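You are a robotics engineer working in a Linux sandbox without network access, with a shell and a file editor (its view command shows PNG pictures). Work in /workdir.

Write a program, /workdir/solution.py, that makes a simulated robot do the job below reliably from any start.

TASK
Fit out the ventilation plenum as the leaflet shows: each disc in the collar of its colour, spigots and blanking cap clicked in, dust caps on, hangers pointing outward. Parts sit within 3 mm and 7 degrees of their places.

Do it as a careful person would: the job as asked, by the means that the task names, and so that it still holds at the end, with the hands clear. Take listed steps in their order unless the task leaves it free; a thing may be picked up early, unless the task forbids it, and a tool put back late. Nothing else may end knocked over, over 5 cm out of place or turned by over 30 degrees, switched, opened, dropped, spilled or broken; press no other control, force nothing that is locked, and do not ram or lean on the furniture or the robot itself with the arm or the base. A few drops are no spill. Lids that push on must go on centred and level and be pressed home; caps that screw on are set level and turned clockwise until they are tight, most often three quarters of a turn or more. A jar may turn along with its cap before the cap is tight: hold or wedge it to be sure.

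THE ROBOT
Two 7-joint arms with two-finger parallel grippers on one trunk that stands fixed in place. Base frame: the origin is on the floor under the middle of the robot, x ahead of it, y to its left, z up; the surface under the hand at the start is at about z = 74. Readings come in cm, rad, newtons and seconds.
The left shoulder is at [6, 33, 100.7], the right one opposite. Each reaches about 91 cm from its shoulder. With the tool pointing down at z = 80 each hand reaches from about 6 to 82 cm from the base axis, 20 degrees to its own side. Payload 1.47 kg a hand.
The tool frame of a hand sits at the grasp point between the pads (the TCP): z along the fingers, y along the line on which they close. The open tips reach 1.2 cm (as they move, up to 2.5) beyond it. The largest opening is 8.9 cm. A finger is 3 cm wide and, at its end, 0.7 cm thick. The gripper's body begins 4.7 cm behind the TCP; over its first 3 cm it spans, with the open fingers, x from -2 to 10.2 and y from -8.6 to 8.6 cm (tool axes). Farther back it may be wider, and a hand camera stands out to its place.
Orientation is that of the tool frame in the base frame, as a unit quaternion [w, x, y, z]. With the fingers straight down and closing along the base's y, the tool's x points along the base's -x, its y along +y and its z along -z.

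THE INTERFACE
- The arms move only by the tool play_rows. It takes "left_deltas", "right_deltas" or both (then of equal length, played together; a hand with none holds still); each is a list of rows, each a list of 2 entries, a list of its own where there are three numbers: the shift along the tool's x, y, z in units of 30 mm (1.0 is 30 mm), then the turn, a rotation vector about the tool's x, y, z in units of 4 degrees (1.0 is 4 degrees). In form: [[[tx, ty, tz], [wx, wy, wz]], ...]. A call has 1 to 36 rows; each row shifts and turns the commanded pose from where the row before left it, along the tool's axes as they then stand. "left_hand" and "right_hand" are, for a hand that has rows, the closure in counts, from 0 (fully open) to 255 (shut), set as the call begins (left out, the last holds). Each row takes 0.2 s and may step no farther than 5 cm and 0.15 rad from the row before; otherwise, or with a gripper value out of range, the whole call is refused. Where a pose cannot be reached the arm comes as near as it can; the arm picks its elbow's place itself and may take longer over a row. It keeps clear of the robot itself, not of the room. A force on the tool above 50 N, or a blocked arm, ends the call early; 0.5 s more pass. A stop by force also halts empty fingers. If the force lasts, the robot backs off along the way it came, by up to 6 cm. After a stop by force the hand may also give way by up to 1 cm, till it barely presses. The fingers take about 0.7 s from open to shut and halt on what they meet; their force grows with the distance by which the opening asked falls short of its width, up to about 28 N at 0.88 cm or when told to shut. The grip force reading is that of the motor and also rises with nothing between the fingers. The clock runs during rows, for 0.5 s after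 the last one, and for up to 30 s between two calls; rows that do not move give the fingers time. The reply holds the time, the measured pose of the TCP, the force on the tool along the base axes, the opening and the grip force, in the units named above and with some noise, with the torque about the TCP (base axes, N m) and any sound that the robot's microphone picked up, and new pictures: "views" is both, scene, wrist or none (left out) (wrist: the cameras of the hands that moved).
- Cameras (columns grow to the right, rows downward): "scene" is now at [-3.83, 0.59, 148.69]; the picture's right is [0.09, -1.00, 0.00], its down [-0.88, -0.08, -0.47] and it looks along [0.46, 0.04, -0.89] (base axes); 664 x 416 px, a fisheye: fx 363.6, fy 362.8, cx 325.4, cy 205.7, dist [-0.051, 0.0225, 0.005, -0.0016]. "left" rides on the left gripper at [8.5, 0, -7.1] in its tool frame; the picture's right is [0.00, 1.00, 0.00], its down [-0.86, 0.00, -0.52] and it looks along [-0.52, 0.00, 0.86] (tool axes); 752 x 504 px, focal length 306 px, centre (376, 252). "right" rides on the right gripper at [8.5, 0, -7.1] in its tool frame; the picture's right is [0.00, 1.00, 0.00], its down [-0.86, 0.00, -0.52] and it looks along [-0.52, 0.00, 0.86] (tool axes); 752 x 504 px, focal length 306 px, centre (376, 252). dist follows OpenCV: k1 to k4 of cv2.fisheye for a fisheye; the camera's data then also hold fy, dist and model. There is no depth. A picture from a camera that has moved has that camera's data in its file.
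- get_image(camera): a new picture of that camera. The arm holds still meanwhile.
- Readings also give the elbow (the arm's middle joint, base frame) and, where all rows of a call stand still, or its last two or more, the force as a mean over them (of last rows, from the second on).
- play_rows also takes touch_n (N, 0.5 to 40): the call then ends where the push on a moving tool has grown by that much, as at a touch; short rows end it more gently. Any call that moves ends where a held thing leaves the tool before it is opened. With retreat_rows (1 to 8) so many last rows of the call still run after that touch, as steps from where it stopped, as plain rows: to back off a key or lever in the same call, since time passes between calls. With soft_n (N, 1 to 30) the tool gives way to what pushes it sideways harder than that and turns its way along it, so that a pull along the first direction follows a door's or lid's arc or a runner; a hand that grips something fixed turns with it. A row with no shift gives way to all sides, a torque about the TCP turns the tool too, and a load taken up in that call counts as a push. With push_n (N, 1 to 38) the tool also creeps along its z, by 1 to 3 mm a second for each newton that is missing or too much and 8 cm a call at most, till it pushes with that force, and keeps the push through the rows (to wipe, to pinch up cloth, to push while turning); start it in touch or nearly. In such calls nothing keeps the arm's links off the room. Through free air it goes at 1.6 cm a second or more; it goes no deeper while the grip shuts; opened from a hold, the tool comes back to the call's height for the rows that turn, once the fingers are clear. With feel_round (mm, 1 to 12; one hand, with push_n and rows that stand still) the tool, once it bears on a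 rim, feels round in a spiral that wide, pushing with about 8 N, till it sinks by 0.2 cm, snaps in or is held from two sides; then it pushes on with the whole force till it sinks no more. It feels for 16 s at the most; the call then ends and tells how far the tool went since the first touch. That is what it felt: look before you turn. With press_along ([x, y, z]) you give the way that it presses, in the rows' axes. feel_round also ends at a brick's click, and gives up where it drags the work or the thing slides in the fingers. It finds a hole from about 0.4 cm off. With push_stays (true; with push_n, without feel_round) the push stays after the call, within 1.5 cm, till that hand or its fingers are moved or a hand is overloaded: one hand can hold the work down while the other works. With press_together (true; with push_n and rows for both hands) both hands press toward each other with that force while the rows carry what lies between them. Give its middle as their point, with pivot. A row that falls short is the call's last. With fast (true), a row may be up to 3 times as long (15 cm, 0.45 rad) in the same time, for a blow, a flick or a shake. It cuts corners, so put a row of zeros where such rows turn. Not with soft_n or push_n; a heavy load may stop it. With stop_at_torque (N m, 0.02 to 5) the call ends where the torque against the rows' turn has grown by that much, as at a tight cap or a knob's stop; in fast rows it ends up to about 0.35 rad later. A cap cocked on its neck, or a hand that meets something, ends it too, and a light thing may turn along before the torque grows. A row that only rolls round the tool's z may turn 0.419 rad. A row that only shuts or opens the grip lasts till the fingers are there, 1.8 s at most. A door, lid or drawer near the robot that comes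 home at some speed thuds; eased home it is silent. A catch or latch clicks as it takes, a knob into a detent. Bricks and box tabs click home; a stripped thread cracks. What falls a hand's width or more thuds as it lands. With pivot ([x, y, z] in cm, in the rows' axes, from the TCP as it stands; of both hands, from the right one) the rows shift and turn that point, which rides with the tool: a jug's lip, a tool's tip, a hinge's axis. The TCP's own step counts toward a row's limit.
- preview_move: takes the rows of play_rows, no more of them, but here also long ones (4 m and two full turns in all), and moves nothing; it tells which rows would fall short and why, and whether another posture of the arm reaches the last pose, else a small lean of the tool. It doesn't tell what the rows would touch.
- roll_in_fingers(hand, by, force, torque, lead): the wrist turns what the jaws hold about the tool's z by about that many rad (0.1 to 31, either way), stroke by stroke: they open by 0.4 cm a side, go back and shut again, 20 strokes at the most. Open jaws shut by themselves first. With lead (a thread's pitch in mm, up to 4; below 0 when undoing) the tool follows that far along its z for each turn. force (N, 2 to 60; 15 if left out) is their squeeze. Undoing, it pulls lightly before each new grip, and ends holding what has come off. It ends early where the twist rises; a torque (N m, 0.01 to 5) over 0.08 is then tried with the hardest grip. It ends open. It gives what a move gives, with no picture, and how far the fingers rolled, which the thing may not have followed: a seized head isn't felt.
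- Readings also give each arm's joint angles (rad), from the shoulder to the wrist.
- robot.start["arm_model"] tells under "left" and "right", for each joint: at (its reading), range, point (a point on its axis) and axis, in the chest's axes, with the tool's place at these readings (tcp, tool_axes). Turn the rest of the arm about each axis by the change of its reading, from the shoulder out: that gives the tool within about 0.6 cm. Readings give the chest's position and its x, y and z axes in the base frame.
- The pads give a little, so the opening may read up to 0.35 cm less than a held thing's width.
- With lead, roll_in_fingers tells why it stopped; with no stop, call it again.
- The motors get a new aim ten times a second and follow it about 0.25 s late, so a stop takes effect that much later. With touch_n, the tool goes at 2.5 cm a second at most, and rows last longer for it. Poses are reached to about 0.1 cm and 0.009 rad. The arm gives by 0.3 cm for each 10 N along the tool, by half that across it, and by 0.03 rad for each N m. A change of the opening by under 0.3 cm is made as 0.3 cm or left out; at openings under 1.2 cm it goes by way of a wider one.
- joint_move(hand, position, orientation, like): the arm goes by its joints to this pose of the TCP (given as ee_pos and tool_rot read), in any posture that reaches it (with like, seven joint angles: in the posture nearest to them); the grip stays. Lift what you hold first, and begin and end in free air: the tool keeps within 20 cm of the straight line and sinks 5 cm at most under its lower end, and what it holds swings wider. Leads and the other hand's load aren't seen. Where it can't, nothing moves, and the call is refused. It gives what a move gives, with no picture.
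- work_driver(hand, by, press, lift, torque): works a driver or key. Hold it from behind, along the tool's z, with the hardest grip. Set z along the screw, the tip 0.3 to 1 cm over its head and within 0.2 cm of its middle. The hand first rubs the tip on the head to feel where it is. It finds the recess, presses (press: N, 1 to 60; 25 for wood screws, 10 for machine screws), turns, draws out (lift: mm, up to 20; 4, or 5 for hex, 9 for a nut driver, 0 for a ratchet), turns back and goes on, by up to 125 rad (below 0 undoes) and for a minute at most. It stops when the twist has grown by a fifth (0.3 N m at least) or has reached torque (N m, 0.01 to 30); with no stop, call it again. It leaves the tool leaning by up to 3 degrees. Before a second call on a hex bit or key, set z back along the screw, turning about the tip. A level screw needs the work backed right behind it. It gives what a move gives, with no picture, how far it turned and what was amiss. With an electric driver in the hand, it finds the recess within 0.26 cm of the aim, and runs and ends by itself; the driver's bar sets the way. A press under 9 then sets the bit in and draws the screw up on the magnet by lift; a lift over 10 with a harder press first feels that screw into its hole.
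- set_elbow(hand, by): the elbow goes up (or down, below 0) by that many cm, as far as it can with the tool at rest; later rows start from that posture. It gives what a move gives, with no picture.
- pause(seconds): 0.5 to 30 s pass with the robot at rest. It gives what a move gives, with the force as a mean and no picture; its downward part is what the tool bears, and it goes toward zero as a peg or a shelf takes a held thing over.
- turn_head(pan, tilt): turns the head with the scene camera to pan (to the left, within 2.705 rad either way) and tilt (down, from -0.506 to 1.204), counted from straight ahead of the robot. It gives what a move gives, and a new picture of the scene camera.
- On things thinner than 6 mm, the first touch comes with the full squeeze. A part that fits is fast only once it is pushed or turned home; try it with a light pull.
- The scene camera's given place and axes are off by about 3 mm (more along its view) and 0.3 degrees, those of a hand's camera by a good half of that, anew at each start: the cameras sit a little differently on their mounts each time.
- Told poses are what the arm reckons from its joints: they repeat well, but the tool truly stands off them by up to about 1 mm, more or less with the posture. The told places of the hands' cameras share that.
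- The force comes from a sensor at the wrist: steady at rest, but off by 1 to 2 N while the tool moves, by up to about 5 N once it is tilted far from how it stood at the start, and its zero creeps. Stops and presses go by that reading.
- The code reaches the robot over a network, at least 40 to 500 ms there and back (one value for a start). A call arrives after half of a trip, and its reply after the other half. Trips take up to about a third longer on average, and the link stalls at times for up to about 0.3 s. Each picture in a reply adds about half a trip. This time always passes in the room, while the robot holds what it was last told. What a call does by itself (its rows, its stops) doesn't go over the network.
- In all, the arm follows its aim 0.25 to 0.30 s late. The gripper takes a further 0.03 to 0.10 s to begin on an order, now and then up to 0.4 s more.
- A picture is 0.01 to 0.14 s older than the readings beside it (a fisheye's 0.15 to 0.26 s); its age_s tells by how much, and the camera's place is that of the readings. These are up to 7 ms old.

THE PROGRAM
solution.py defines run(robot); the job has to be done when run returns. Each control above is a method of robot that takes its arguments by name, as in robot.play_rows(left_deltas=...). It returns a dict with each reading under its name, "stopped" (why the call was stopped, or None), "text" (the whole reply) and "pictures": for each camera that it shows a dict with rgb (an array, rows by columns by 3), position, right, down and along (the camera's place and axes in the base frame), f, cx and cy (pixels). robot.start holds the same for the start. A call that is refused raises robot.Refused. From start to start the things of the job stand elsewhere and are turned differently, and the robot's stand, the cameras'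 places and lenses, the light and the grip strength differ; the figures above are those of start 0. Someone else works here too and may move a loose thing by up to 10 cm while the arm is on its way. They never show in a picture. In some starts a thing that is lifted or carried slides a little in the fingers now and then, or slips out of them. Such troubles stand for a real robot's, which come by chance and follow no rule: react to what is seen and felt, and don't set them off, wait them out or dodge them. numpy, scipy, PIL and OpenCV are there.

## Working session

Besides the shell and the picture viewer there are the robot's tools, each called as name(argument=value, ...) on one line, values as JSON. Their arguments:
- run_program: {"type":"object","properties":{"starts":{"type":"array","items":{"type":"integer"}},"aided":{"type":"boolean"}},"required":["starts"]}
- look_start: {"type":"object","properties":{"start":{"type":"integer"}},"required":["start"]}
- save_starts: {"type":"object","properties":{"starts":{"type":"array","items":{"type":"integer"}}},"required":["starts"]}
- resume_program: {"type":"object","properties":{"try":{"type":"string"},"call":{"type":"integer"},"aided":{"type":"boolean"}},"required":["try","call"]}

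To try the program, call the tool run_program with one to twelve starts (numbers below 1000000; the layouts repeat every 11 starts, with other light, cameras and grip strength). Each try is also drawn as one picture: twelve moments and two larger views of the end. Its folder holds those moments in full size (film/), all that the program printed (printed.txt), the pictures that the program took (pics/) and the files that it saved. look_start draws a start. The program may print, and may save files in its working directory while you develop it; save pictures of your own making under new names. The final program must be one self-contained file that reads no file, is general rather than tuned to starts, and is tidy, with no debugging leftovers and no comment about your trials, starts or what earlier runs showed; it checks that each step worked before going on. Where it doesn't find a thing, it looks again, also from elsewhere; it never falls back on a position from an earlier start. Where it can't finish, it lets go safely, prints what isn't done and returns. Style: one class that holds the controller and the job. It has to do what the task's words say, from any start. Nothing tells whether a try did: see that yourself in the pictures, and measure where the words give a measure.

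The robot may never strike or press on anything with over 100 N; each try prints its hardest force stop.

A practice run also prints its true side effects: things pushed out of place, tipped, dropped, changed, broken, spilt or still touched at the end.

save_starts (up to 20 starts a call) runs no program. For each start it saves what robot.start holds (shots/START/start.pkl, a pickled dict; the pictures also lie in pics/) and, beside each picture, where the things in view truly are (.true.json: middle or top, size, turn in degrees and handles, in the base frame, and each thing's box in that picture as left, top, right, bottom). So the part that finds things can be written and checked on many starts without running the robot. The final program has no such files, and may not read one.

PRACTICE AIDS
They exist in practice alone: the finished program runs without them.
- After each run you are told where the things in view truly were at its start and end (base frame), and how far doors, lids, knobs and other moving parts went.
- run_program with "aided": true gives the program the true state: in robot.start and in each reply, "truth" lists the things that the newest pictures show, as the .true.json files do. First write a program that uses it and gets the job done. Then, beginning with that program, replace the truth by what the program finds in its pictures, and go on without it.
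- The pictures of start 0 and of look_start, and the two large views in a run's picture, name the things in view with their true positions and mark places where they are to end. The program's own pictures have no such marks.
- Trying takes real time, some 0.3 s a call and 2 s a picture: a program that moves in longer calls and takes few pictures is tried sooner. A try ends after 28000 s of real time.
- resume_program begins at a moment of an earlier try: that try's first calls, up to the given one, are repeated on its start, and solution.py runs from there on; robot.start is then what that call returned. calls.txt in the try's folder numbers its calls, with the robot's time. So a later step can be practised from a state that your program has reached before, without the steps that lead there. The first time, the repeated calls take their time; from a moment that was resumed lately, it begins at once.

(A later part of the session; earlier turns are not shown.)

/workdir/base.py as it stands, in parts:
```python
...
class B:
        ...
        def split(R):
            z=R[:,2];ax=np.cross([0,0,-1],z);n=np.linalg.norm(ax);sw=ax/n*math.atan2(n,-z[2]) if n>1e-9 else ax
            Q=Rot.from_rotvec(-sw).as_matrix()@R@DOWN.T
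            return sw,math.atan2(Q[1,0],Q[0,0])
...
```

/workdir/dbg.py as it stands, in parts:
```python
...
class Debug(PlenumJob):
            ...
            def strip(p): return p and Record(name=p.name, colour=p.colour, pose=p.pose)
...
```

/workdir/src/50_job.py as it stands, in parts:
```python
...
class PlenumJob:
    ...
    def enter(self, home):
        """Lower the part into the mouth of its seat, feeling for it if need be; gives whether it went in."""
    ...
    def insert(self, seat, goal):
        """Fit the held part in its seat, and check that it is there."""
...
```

```bash
cd /workdir; grep -o 'heard: [a-z, ]*' runs/*/log.txt | awk -F: '{print $3}' | sort | uniq -c; grep -n 'pop' runs/*/log.txt | cut -c1-230; cat > u17.py <<'E'
import glob,re,collections
import numpy as np
S=collections.defaultdict(list)
for f in sorted(glob.glob('runs/0*/log.txt')):
    kind=None;home=None;rec=None
    for l in open(f):
        s=l[12:].strip()
        if s.startswith('insert('): kind=' '.join(s.split('(')[1].split()[1:])
        if s.startswith('enter('):
            home=[float(x) for x in re.search(r'\((\S+),(\S+),(\S+) ',s[6:]).groups()];rec=[f[5:-8],l[:4].strip()];S[kind].append(rec)
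        if s.startswith('let_go') or s.startswith('line_up') or s.startswith('set_down'): rec=None
        if rec is not None and s.startswith('. play') and ('touch_n' in s or 'push_n' in s):
            p=[float(x) for x in re.search(r'> \w \[(.*?)\]',s).group(1).split()]
            tag='F' if 'feel' in s else 'P' if 'push_n' in s else 't'
            rec.append((tag,round(p[2]-home[2],2),'stopped' in s,round(np.hypot(p[0]-home[0],p[1]-home[1]),2),(re.search(r'heard: (\w+)',s) or [0,''])[1]))
for k,v in S.items():
    print(k,len(v),'first',np.round(np.percentile([r[2][1] for r in v if len(r)>2],[0,10,50,90,97,100]),2),'last',np.round(np.percentile([r[-1][1] for r in v if len(r)>2],[0,10,50,90,97,100]),2))
    for r in v:
        if len(r)>4: print('   ',r[0],r[1],' '.join(f"{a}{b}{'*' if c else ''}/{d}{e}" for a,b,c,d,e in r[2:]))
E
python3 u17.py
```

```text
      2  pop
     97  snap
      3  snap 
     24  thud
      3  thud 
      1  thud, thud
      1  thud, thud, thud
      1  thud, thud, thud, thud
runs/015_start2/log.txt:796: 311  610.8    . play right=[6] push_n=10 feel_round=5 > r [62.06 -9.78 91.12] F[0.9, 6.6, 6.3] w0.81 the right tool went since the first touch: [-0.09, -0.26, 0.02] | heard: pop
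runs/018_start3/log.txt:1727: 695 1542.6    . play left=[6] push_n=10 feel_round=5 > l [58.54 -0.74 90.45] F[1.5, -1.8, 10.3] w0.8 the left tool went since the first touch: [-0.32, 0.21, 0.11] | heard: pop
hanger 30 first [-0.28 -0.25  1.    3.41  3.56  3.57] last [-1.45 -0.36 -0.22  0.1   0.37  1.58]
    007_start4 37 t0.64*/0.08 t0.01*/0.06 P0.01/0.04
    007_start4 52 t3.31*/0.06 t3.3*/0.03 F-0.28*/0.21 t-0.28/0.2 P-0.28/0.17
    007_start5 64 t3.43*/0.02 t3.43*/0.02 F-0.15*/0.24 t-0.15/0.23 P-0.16/0.22
    009_start1 37 t1.67*/0.21 t1.65*/0.22 P1.58/0.22
    009_start10 48 t2.35*/0.12 t0.56*/0.15 P0.19/0.23
    009_start10 73 t3.57*/0.08 t3.57*/0.08 F-0.03*/0.41 t-0.03/0.41 P-0.03/0.41
    009_start3 51 t0.69*/0.09 t-0.05/0.09 P-0.06/0.09
    009_start3 89 t3.24*/0.08 t3.24*/0.07 F-0.33*/0.08 t-0.33/0.08 P-0.33/0.08
    009_start6 85 t3.41*/0.07 t3.41*/0.07 F-0.2*/0.22 t-0.2/0.21 P-0.2/0.2
    009_start9 46 t2.85*/0.2 t-0.15/0.26 P-0.16/0.25
    009_start9 135 t2.42*/0.07 t-0.24/0.3 P-0.76/0.3
    015_start0 39 t3.56*/0.04 t3.55*/0.05 F-0.04*/0.23 t-0.04/0.21 P-0.04/0.21
    015_start0 66 t1.59*/0.09 t-0.16/0.08 P-0.24/0.1
    015_start8 49 t1.29*/0.16 t-0.2/0.11 P-0.23/0.1
    018_start3 141 t3.31*/0.09 t3.26*/0.01 F-0.33*/0.09 t-0.33/0.09 P-0.33/0.07
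    018_start3 173 t3.29*/0.07 t3.29*/0.03 F-0.28*/0.18 t-0.28/0.18 P-0.28/0.17
    018_start4 77 t0.71*/0.16 t-0.12*/0.17 P-0.13/0.17
    018_start6 89 t3.38*/0.03 t3.39*/0.01 F-0.23*/0.21 t-0.23/0.21 P-0.23/0.2
disc 80 first [-0.26 -0.06  0.01  0.91  1.08  1.17] last [-0.39 -0.21  0.    0.68  0.71  0.85]
    007_start4 68 t0.73*/0.01 t0.74*/0.04 P0.52/0.11
    007_start4 82 t0.72*/0.07 t0.75*/0.05 P0.7/0.06
    007_start4 96 t0.78*/0.06 t0.8*/0.04 P0.68/0.06
    007_start4 123 t0.74*/0.03 t0.69*/0.1 P0.57/0.04
    007_start5 81 t0.87*/0.06 t0.87*/0.04 P0.7/0.07
    007_start5 122 t0.76*/0.01 t0.74*/0.04 P0.65/0.06
    009_start1 135 t1.15*/0.04 t0.0*/0.08 P0.0/0.08
    009_start1 163 t0.8*/0.08 t0.79*/0.04 P0.73/0.05
    009_start1 203 t0.76*/0.01 t0.72*/0.05 P0.64/0.05
    009_start10 90 t0.81*/0.09 t0.81*/0.06 P0.71/0.09
    009_start10 104 t0.74*/0.04 t0.79*/0.05 P0.71/0.06
    009_start10 119 t0.74*/0.05 t0.69*/0.03 P0.65/0.05
    009_start10 133 t0.75*/0.07 t-0.23/0.03 P-0.24/0.03
    009_start2 208 t0.88*/0.02 t0.8*/0.02 P0.57/0.05
    009_start2 223 t1.05*/0.03 t1.01*/0.03 F-0.38*/0.16 t-0.31/0.19 P-0.39/0.16
    009_start2 240 t0.69*/0.05 t0.7*/0.08 P0.6/0.07
    009_start3 106 t0.96*/0.01 t0.87*/0.03 P0.66/0.05
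    009_start3 133 t0.81*/0.05 t-0.37/0.1 P-0.38/0.06
    009_start3 148 t1.0*/0.04 t0.89*/0.09 P0.85/0.11
    009_start3 162 t0.67*/0.03 t0.68*/0.03 P0.68/0.03
    009_start6 102 t0.94*/0.08 t0.99*/0.09 F-0.31*/0.21 t-0.31/0.2 P-0.31/0.13
    009_start6 118 t0.92*/0.04 t0.81*/0.03 P0.63/0.03
    009_start6 132 t0.83*/0.04 t0.81*/0.02 P0.64/0.08
    009_start6 146 t0.79*/0.11 t0.79*/0.09 P0.6/0.11
    009_start6 161 t0.62*/0.09 t0.63*/0.08 P0.52/0.07
    009_start9 175 t0.91*/0.01 t0.84*/0.05 P0.69/0.09
    015_start0 94 t1.1*/0.03 t1.05*/0.04 F0.14*/0.13 t0.13*/0.11 P0.12/0.1
    015_start0 110 t1.17*/0.07 t1.22*/0.02 F0.04*/0.16 t0.04*/0.13 P0.04/0.13
blanking cap 16 first [-0.12 -0.    0.07  0.22  0.37  0.48] last [-0.25 -0.22 -0.07 -0.02  0.02  0.04]
    009_start3 177 t0.48*/0.06 t0.09*/0.04 P-0.04/0.07snap
spigot 84 first [-0.18 -0.01  0.11  0.44  0.55  0.81] last [-0.99 -0.5  -0.3  -0.15 -0.09  0.62]
    009_start1 230 t0.44*/0.06 t0.52*/0.02 F-0.03*/0.13 t-0.03/0.12 P-0.38/0.05snap
    009_start1 246 t0.49*/0.07 t0.05*/0.03 P-0.26/0.06snap
    009_start10 215 t0.47*/0.07 t0.04*/0.1 P-0.19/0.1snap
    009_start10 239 t0.51*/0.1 t0.51*/0.09 F0.41/0.23 t0.41*/0.21 P-0.22/0.33snap
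    009_start2 293 t0.43*/0.04 t0.06*/0.02 P-0.12/0.06snap
    009_start3 191 t0.41*/0.02 t0.0/0.05 P-0.43/0.13snap
    009_start3 246 t0.44*/0.04 t0.03*/0.02 P-0.27/0.1snap
    009_start9 297 t0.53*/0.04 t0.57*/0.05 F0.04*/0.09 t0.05*/0.04 P-0.48/0.06snap
    015_start0 232 t0.81*/0.06 t0.83*/0.05 F0.21*/0.2 t0.21*/0.19 P-0.08/0.19snap
    015_start2 234 t0.73*/0.08 t0.71*/0.08 F0.61/0.09 t0.62*/0.09
    015_start8 181 t0.56*/0.04 t0.58*/0.05 F0.08*/0.05 t0.08*/0.03 P-0.21/0.12snap
    015_start8 225 t0.11*/0.09 P-0.36/0.25 t-0.44*/0.21snap
dust cap 79 first [-0.18 -0.09  0.04  0.78  0.89  1.01] last [-0.37 -0.17 -0.02  0.09  0.52  0.8 ]
    007_start4 231 t0.73*/0.07 t0.76*/0.07 F-0.12*/0.08 t-0.12/0.06 P-0.13/0.06
    007_start4 248 t0.75*/0.07 t0.67*/0.11 P0.64/0.13
    007_start4 278 t0.63*/0.09 t-0.19/0.08 P-0.19/0.08
    007_start5 270 t0.74*/0.15 t0.75*/0.12 F-0.09*/0.11 t-0.09/0.12 P-0.09/0.12
    007_start5 286 t0.72*/0.1 t0.7*/0.1 F-0.12*/0.18 t-0.12/0.16 P-0.11/0.09
    007_start5 329 t0.87*/0.05 t-0.03/0.1 P-0.03/0.1
    009_start1 302 t0.63*/0.06 t0.48*/0.12 P-0.37/0.14
    009_start1 330 t0.57*/0.07 t0.39*/0.08 P-0.25/0.09
    009_start1 345 t0.56*/0.1 t0.62*/0.09 P-0.3/0.13
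    009_start1 361 t0.68*/0.07 t0.65*/0.08 P-0.19/0.07
    009_start10 305 t0.79*/0.09 t0.84*/0.1 F-0.12*/0.11 t-0.12/0.12 P-0.12/0.12
    009_start2 360 t0.76*/0.06 t-0.13/0.05 P-0.14/0.06
    009_start2 388 t0.73*/0.02 t-0.16/0.02 P-0.17/0.03
    009_start3 291 t0.64*/0.05 t-0.18/0.08 P-0.18/0.09
    009_start3 319 t0.73*/0.07 t-0.07/0.04 P-0.08/0.03
    009_start3 334 t0.67*/0.06 t0.68*/0.05 P-0.23/0.06
    009_start3 348 t0.41*/0.08 t0.39*/0.05 P0.26/0.08
    009_start6 267 t0.72*/0.07 t-0.09/0.02 P-0.09/0.02
    009_start6 295 t0.75*/0.13 t-0.04/0.08 P-0.06/0.09
    009_start9 328 t0.91*/0.02 t0.74*/0.05 F-0.09*/0.14 t-0.09/0.13 P-0.09/0.1
    009_start9 344 t0.83*/0.01 t-0.12/0.07 P-0.12/0.08
    009_start9 358 t0.83*/0.09 t0.73*/0.07 F-0.13*/0.16 t-0.14/0.15 P-0.14/0.13
    009_start9 375 t0.78*/0.01 t0.7*/0.09 F-0.14*/0.17 t-0.14/0.16 P-0.13/0.08
    015_start0 276 t1.01*/0.04 t1.03*/0.03 F0.07*/0.18 t0.06*/0.13 P0.06/0.14
    015_start2 307 t0.78*/0.05 t0.78*/0.03 F0.79/0.3pop t0.8*/0.27
    015_start2 328 t0.71*/0.05 t0.7*/0.03 P0.58/0.09
    017_start7 283 t0.47*/0.08 t0.47*/0.07 P0.4/0.11
    018_start3 642 t0.88*/0.0 t0.07*/0.02 P0.06/0.02
    018_start3 691 t0.9*/0.04 t0.86*/0.01 F0.13/0.38pop t0.13*/0.33 P0.08/0.18
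```

```bash
cd /workdir; awk '$1>=305 && $1<=340' runs/015_start2/log.txt | cut -c1-250 | grep -v '\. get_'; awk '$1>=232 && $1<=246' runs/015_start2/log.txt | cut -c1-250 | grep -v '\. get_'
```

```text
 305  584.0   . play right=[1] right_hand=254 > r [ 45.42 -44.76  78.22] F[0.2, 0.1, 1.1] w0.81 
 305  584.0  = pick: (62.00,-9.52,86.10 y90 t0.0) cpu 0.2
 305  584.0  insert(red dust cap (62.00,-9.52,86.10 y90 t0.0), (62.00,-9.52,86.10 y90 t0.0))
 305  584.0   line_up((62.00,-9.52,86.10 y90 t0.0), 10)
 306  588.1    . play right=[17] > r [62.17 -9.47 95.5 ] F[0.3, -0.1, 0.6] w0.81 q[ 0.3  0.5  0.2  1.4 -0.1  1.2 -1.1] e[ 24. -27. 124.] 
 307  588.1    prior SLIDE err [ 0.07 -0.11 -0.08] yaw -0.0 tilt 0.1/0
 307  588.1    measure_held(rec, 10)
 307  588.1     fit (62.16,-9.51,91.27 y90 t0.1) -> (62.17,-9.52,91.27 y90 t0.0) sup 0.66
 307  588.1    in_hand [-0.06  0.01  4.23] TRUE err [ 0.08 -0.12 -0.08] yaw -0.1 tilt 0.0/0
 307  588.1    fit (57.51,-1.04,74.00 y0 t0.0) -> (57.60,-1.05,74.00 y0 t0.0) sup 0.83
 307  588.1   = line_up: (62.08,-9.48,90.33 y90 t179.9) cpu 0.3
 307  588.1   enter((62.08,-9.48,90.33 y90 t179.9))
 308  589.7    . play right=[3] > r [62.05 -9.51 93.7 ] F[0.4, -0.1, 0.8] w0.81 q[ 0.3  0.5  0.2  1.5 -0.1  1.2 -1.1] e[ 24. -27. 124.] 
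 309  592.2    . play right=[9] touch_n=4 > r [62.13 -9.47 91.11] F[0.2, -0.1, 1.7] w0.81 stopped in row 9 (right hand): the force on the tool changed by as much as was asked; the commanded pose now lies on the row's line, as far along as t
 310  593.5    . play right=[3] touch_n=8 > r [62.11 -9.48 91.11] F[0.1, 0.0, 1.7] w0.81 stopped in row 3 (right hand): the force on the tool changed by as much as was asked; the commanded pose now lies on the row's line, as far along as t
 311  610.8    . play right=[6] push_n=10 feel_round=5 > r [62.06 -9.78 91.12] F[0.9, 6.6, 6.3] w0.81 the right tool went since the first touch: [-0.09, -0.26, 0.02] | heard: pop
 312  611.9    . play right=[3] touch_n=6 > r [62.06 -9.75 91.13] F[0.8, 0.7, 1.6] w0.81 stopped in row 3 (right hand): the force on the tool changed by as much as was asked; the commanded pose now lies on the row's line, as far along as t
 312  611.9   = enter: False cpu 0.2
 312  611.9   line_up((62.00,-9.52,86.10 y90 t0.0), 3)
 313  614.0    . play right=[3] > r [62.04 -9.51 95.42] F[0.3, -0.1, 0.8] w0.81 q[ 0.3  0.5  0.2  1.4 -0.1  1.2 -1.1] e[ 24. -27. 124.] 
 314  614.0    prior SLIDE err [ 0.04 -0.16  0.64] yaw -0.2 tilt 0.1/1
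 314  614.0    measure_held(rec, 3)
 314  614.0     fit (62.04,-9.57,90.47 y90 t0.1) -> (62.04,-9.57,90.42 y90 t0.2) sup 0.67
 314  614.0    in_hand [-0.06  0.01  5.  ] TRUE err [ 0.04 -0.17 -0.13] yaw -0.2 tilt 0.2/1
 314  614.0    fit (57.51,-1.04,74.00 y0 t0.0) -> (57.61,-1.05,74.00 y-0 t0.0) sup 0.82
 314  614.0   = line_up: (62.09,-9.48,91.11 y90 t179.9) cpu 0.3
 314  614.0   enter((62.09,-9.48,91.11 y90 t179.9))
 315  615.7    . play right=[3] > r [62.03 -9.49 94.5 ] F[0.3, 0.0, 0.8] w0.81 q[ 0.3  0.5  0.2  1.4 -0.1  1.2 -1.1] e[ 24. -27. 124.] 
 316  618.4    . play right=[9] touch_n=4 > r [62.18 -9.46 91.14] F[0.3, -0.2, 1.5] w0.81 stopped in row 9 (right hand): the force on the tool changed by as much as was asked; the commanded pose now lies on the row's line, as far along as t
 316  618.4   = enter: True cpu 0.1
 316  618.4   press_home()
 317  620.3    . play right=[6] push_n=22 > r [62.27 -9.44 91.06] F[-6.3, -3.7, 21.4] w0.81 
 317  620.3   = press_home: True cpu 0.0
 317  620.3   let_go((62.00,-9.52,86.10 y90 t0.0))
 318  622.2    . play right=[1] right_hand=194 > r [62.15 -9.52 90.97] F[0.2, 0.0, 0.9] w2.09 heard: snap
 319  623.4    . play right=[3] > r [62.2  -9.34 99.49] F[0.2, -0.1, 0.6] w2.09 q[ 0.3  0.5  0.2  1.3 -0.1  1.3 -1.1] e[ 23. -27. 124.] 
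 319  623.4   = let_go: red dust cap (62.00,-9.52,86.10 y90 t0.0) cpu 0.0
 320  623.4   sits(red dust cap (62.00,-9.52,86.10 y90 t0.0), [1])
 320  623.4    fit (62.00,-9.52,86.10 y90 t0.0) -> (62.13,-9.53,86.00 y88 t0.2) sup 0.71
 320  623.4   = sits: True cpu 0.0
 320  623.4   TRUE err [-0.1  -0.12 -0.05] yaw 0.0 tilt 0.0/0 col 0.99
 320  623.4  plan([3])
 320  623.4  = plan: plan(1.0 left red dust cap (73.02,12.22,74.02 y31 t0.0) -> (61.99,7.44,86.10 y-90 t0.0) seat w0.8 lean 0) cpu 0.1
 320  623.4  pick(plan(1.0 left red dust cap (73.02,12.22,74.02 y31 t0.0) -> (61.99,7.44,86.10 y-90 t0.0) seat w0.8 lean 0))
 320  623.4   park()
 321  626.4    . play right=[9] > r [ 31.07 -38.11 111.1 ] F[0.0, 0.3, 1.0] w2.09 q[-0.1 -0.7 -0.1  2.2 -0.   1.6 -0.2] e[-10. -32. 126.] 
 322  629.3   . play left=[11] left_hand=194 > l [73.08 12.23 88.35] F[-0.1, 0.0, 0.5] w2.15 q[ 0.2  1.   0.2  0.8 -0.2  1.4  0.9] e[ 33.  26. 112.] 
 322  629.3   locate(red dust cap (73.02,12.22,74.02 y31 t0.0))
 323  629.3    fit (73.02,12.22,74.02 y31 t0.0) -> (72.96,12.19,73.88 y30 t2.2) sup 0.76
 323  629.3    fit (73.01,12.16,74.00 y32 t0.0) -> (72.95,12.18,73.98 y30 t0.0) sup 0.78
 323  629.3   TRUE err [-0.15 -0.12  0.03] yaw 0.2 tilt 0.0/0
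 324  631.0   . play left=[3] > l [72.95 12.24 83.18] F[0.0, 0.2, 0.2] w2.15 q[ 0.2  1.   0.2  0.9 -0.2  1.2  0.9] e[ 33.  27. 112.] 
 325  634.0   . play left=[12] touch_n=6 > l [72.88 12.23 78.27] F[-0.2, 0.1, 0.2] w2.15 
 326  635.0   . play left=[1] left_hand=254 > l [72.88 12.23 78.27] F[-0.3, 0.2, 0.3] w0.81 
 326  635.0  = pick: (61.99,7.44,86.10 y-90 t0.0) cpu 0.3
 326  635.0  insert(red dust cap (61.99,7.44,86.10 y90 t0.0), (61.99,7.44,86.10 y-90 t0.0))
 326  635.0   line_up((61.99,7.44,86.10 y-90 t0.0), 10)
 327  640.0    . play left=[21] > l [62.1   7.5  95.57] F[-0.3, 0.1, -0.3] w0.81 q[-0.   0.6  0.6  1.3 -0.4  1.3 -0.9] e[ 26.  30. 122.] 
 328  640.0    prior SLIDE err [-0.02 -0.04 -0.07] yaw 0.2 tilt 0.4/1
 328  640.0    measure_held(rec, 10)
 328  640.0     fit (62.07,7.45,91.28 y-90 t0.4) -> (62.08,7.43,91.27 y-90 t0.4) sup 0.60
 328  640.0    in_hand [ 0.06 -0.01  4.3 ] TRUE err [-0.01 -0.07 -0.08] yaw 0.2 tilt 0.4/1
 328  640.0    fit (57.51,-1.04,74.00 y0 t0.0) -> (57.58,-1.12,74.00 y-0 t0.0) sup 0.81
 328  640.0   = line_up: (62.07,7.42,90.40 y-90 t179.9) cpu 0.3
 328  640.0   enter((62.07,7.42,90.40 y-90 t179.9))
 329  641.8    . play left=[3] > l [62.07  7.36 93.76] F[-0.4, 0.0, 0.0] w0.81 q[-0.   0.6  0.6  1.4 -0.4  1.2 -0.9] e[ 26.  30. 122.] 
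 330  644.1    . play left=[9] touch_n=4 > l [62.08  7.47 91.11] F[-0.3, 0.1, 0.7] w0.81 stopped in row 9 (left hand): the force on the tool changed by as much as was asked; the commanded pose now lies on the row's line, as far along as th
 331  645.3    . play left=[3] touch_n=8 > l [62.08  7.45 91.1 ] F[-0.1, 0.1, 0.4] w0.81 stopped in row 3 (left hand): the force on the tool changed by as much as was asked; the commanded pose now lies on the row's line, as far along as th
 331  645.3   = enter: True cpu 0.1
 331  645.3   press_home()
 332  647.2    . play left=[6] push_n=22 > l [62.02  7.49 90.98] F[-12.8, 8.2, 22.5] w0.84 
 332  647.2   = press_home: True cpu 0.0
 332  647.2   let_go((61.99,7.44,86.10 y-90 t0.0))
 333  649.1    . play left=[1] left_hand=194 > l [62.03  7.5  91.  ] F[-0.1, 0.0, 0.3] w2.09 
 334  650.3    . play left=[3] > l [62.1   7.34 99.56] F[-0.2, 0.4, -0.2] w2.09 q[ 0.   0.6  0.6  1.3 -0.3  1.4 -1. ] e[ 26.  30. 123.] 
 334  650.3   = let_go: red dust cap (61.99,7.44,86.10 y-90 t0.0) cpu 0.0
 335  650.3   sits(red dust cap (61.99,7.44,86.10 y-90 t0.0), [1])
 335  650.3    fit (61.99,7.44,86.10 y-90 t0.0) -> (62.11,7.40,85.96 y-89 t0.3) sup 0.76
 335  650.3   = sits: True cpu 0.0
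 335  650.3   TRUE err [-0.11 -0.06 -0.05] yaw 0.0 tilt 0.0/0 col 1.00
 335  650.3  plan([2])
 335  650.3  = plan: plan(1.0 left red dust cap (39.58,23.93,74.01 y45 t0.0) -> (53.71,7.44,86.10 y90 t0.0) seat w0.8 lean 0) cpu 0.1
 335  650.3  pick(plan(1.0 left red dust cap (39.58,23.93,74.01 y45 t0.0) -> (53.71,7.44,86.10 y90 t0.0) seat w0.8 lean 0))
 336  652.5   . play left=[6] left_hand=194 > l [39.74 24.07 88.39] F[-0.2, 0.1, 0.1] w2.09 q[-0.3 -0.3  0.6  2.6  0.2  0.9 -2.3] e[  1.  28. 130.] 
 336  652.5   locate(red dust cap (39.58,23.93,74.01 y45 t0.0))
 337  652.5    fit (39.58,23.93,74.01 y45 t0.0) -> (39.58,23.94,73.81 y44 t2.2) sup 0.79
 337  652.5    fit (39.62,23.89,74.00 y46 t0.0) -> (39.56,23.93,73.98 y44 t0.0) sup 0.79
 337  652.5   TRUE err [-0.04 -0.07  0.03] yaw -1.4 tilt 0.0/0
 338  654.1   . play left=[3] > l [39.55 23.99 83.14] F[-0.4, 0.0, 0.0] w2.09 q[-0.3 -0.2  0.6  2.7  0.2  0.7 -2.3] e[  6.  30. 130.] 
 339  656.9   . play left=[11] touch_n=6 > l [39.55 23.87 78.28] F[-0.2, -0.1, 0.3] w2.09 
 340  658.2   . play left=[1] left_hand=254 > l [39.55 23.86 78.29] F[-0.1, 0.1, 0.3] w0.81 
 340  658.2  = pick: (53.71,7.44,86.10 y90 t0.0) cpu 0.2
 340  658.2  insert(red dust cap (53.71,7.44,86.10 y90 t0.0), (53.71,7.44,86.10 y90 t0.0))
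 340  658.2   line_up((53.71,7.44,86.10 y90 t0.0), 10)
 232  443.1   . play left=[1] left_hand=254 > l [41.5   5.63 77.87] F[0.0, 0.2, 0.1] w5.51 
 232  443.1  = pick: (53.71,7.44,81.90 y45 t0.0) cpu 0.4
 232  443.1  insert(grey spigot (53.71,7.44,81.90 y90 t0.0), (53.71,7.44,81.90 y45 t0.0))
 232  443.1   line_up((53.71,7.44,81.90 y45 t0.0), 10)
 233  446.4    . play left=[13] > l [53.73  7.42 90.77] F[-0.2, 0.0, -0.2] w5.48 q[ 0.2  0.3  0.3  1.8 -0.1  1.   0.8] e[ 19.  29. 127.] 
 234  446.4    prior SLIDE err [-0.04 -0.08  0.57] yaw 3.8 tilt 0.2/1
 234  446.4    measure_held(rec, 10)
 234  446.4     fit (53.72,7.40,86.82 y45 t3.0) -> (53.75,7.41,86.80 y45 t2.8) sup 0.55
 234  446.4    in_hand [ 0.02 -0.    3.97] TRUE err [ 0.08 -0.04  0.5 ] yaw 3.8 tilt 2.8/1
 234  446.4    fit (57.51,-1.04,74.00 y0 t0.0) -> (57.45,-1.04,74.00 y-0 t0.0) sup 0.74
 234  446.4   = line_up: (53.47,7.38,85.86 y15 t177.2) cpu 0.2
 234  446.4   enter((53.47,7.38,85.86 y15 t177.2))
 235  448.2    . play left=[4] > l [53.42  7.47 89.03] F[-0.2, 0.3, -0.3] w5.48 q[ 0.2  0.3  0.3  1.9 -0.1  0.9  0.9] e[ 19.  28. 127.] 
 236  450.4    . play left=[8] touch_n=4 > l [53.55  7.39 86.59] F[0.1, 0.1, 0.3] w5.48 stopped in row 8 (left hand): the force on the tool changed by as much as was asked; the commanded pose now lies on the row's line, as far along as th
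 237  451.7    . play left=[3] touch_n=8 > l [53.55  7.37 86.57] F[0.1, 0.4, 1.0] w5.48 stopped in row 3 (left hand): the force on the tool changed by as much as was asked; the commanded pose now lies on the row's line, as far along as th
 238  469.0    . play left=[6] push_n=10 feel_round=5 > l [53.52  7.46 86.47] F[2.2, -2.2, 4.5] w5.48 the left tool went since the first touch: [-0.02, 0.11, -0.08]
 239  470.2    . play left=[3] touch_n=6 > l [53.54  7.44 86.48] F[0.2, 0.1, 1.2] w5.48 stopped in row 3 (left hand): the force on the tool changed by as much as was asked; the commanded pose now lies on the row's line, as far along as th
 239  470.2   = enter: False cpu 0.2
 239  470.2   line_up((53.71,7.44,81.90 y45 t0.0), 3)
 240  471.7    . play left=[4] > l [53.54  7.38 90.8 ] F[0.1, 0.2, -0.4] w5.48 q[ 0.3  0.3  0.3  1.9 -0.1  1.   0.8] e[ 18.  28. 128.] 
 241  471.7    prior SLIDE err [ 0.04 -0.07  0.44] yaw 3.9 tilt 0.3/1
 241  471.7    measure_held(rec, 3)
 241  471.7     fit (53.60,7.38,86.22 y45 t0.3) -> (53.56,7.37,86.15 y45 t0.5) sup 0.66
 241  471.7    in_hand [-0.2  -0.01  4.64] TRUE err [-0.17 -0.12 -0.25] yaw 3.9 tilt 0.5/1
 241  471.7    fit (57.51,-1.04,74.00 y0 t0.0) -> (57.45,-1.02,74.00 y-0 t0.0) sup 0.73
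 241  471.7   = line_up: (53.69,7.46,86.54 y15 t177.8) cpu 0.3
 241  471.7   enter((53.69,7.46,86.54 y15 t177.8))
 242  473.4    . play left=[3] > l [53.69  7.49 89.73] F[0.0, 0.2, -0.2] w5.48 q[ 0.3  0.3  0.3  1.9 -0.1  0.9  0.8] e[ 19.  28. 127.] 
 243  475.9    . play left=[8] touch_n=4 > l [53.64  7.47 86.43] F[0.2, -0.2, 0.4] w5.48 stopped in row 8 (left hand): the force on the tool changed by as much as was asked; the commanded pose now lies on the row's line, as far along as th
 243  475.9   = enter: True cpu 0.1
 243  475.9   press_home()
 244  477.8    . play left=[6] push_n=36 > l [53.82  7.45 85.55] F[-10.7, 7.4, 29.8] w5.48 heard: snap
 244  477.8   = press_home: True cpu 0.0
 244  477.8   let_go((53.71,7.44,81.90 y45 t0.0))
 245  479.6    . play left=[1] left_hand=57 > l [53.81  7.46 85.54] F[-0.1, 0.1, -0.1] w6.93 
 246  480.9    . play left=[3] > l [53.66  7.56 93.74] F[0.2, 0.2, -0.5] w6.93 q[ 0.3  0.2  0.3  1.8 -0.1  1.1  0.8] e[ 17.  28. 128.] 
 246  480.9   = let_go: grey spigot (53.71,7.44,81.90 y45 t0.0) cpu 0.0
```

```bash
cd /workdir; grep -n 'feel_round' runs/018_start3/calls.txt | cut -c1-600; sed -n 692,699p runs/018_start3/calls.txt | cut -c1-300; cat exp.py | head -50
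```

```text
692 1521.4 s play_rows
693 1523.5 s play_rows
694 1524.8 s play_rows
695 1542.6 s play_rows
696 1543.8 s play_rows
697 1545.6 s play_rows
698 1547.4 s play_rows
699 1548.6 s play_rows

# experiment: stop after the first insertion attempt
class Stop(Exception): pass
_play = Debug.play
def play(self, rows, opening=None, **options):
    if self.held and options.get('fast') and len(rows) > 8:
        T = self.tool(); 
        for r in rows:
            T = T @ pose(np.array(r[0]) * 3, np.radians(np.array(r[1]) * 4)); P = T @ self.held.in_hand
            pass
    return _play(self, rows, opening, **options)
Debug.play = play
def _stop(self, *a): raise Stop()
Debug.enter = _stop
_la = Debug.look_around
def la(self, place):
    _la(self, place); raise Stop()
Debug.look_around = la
```

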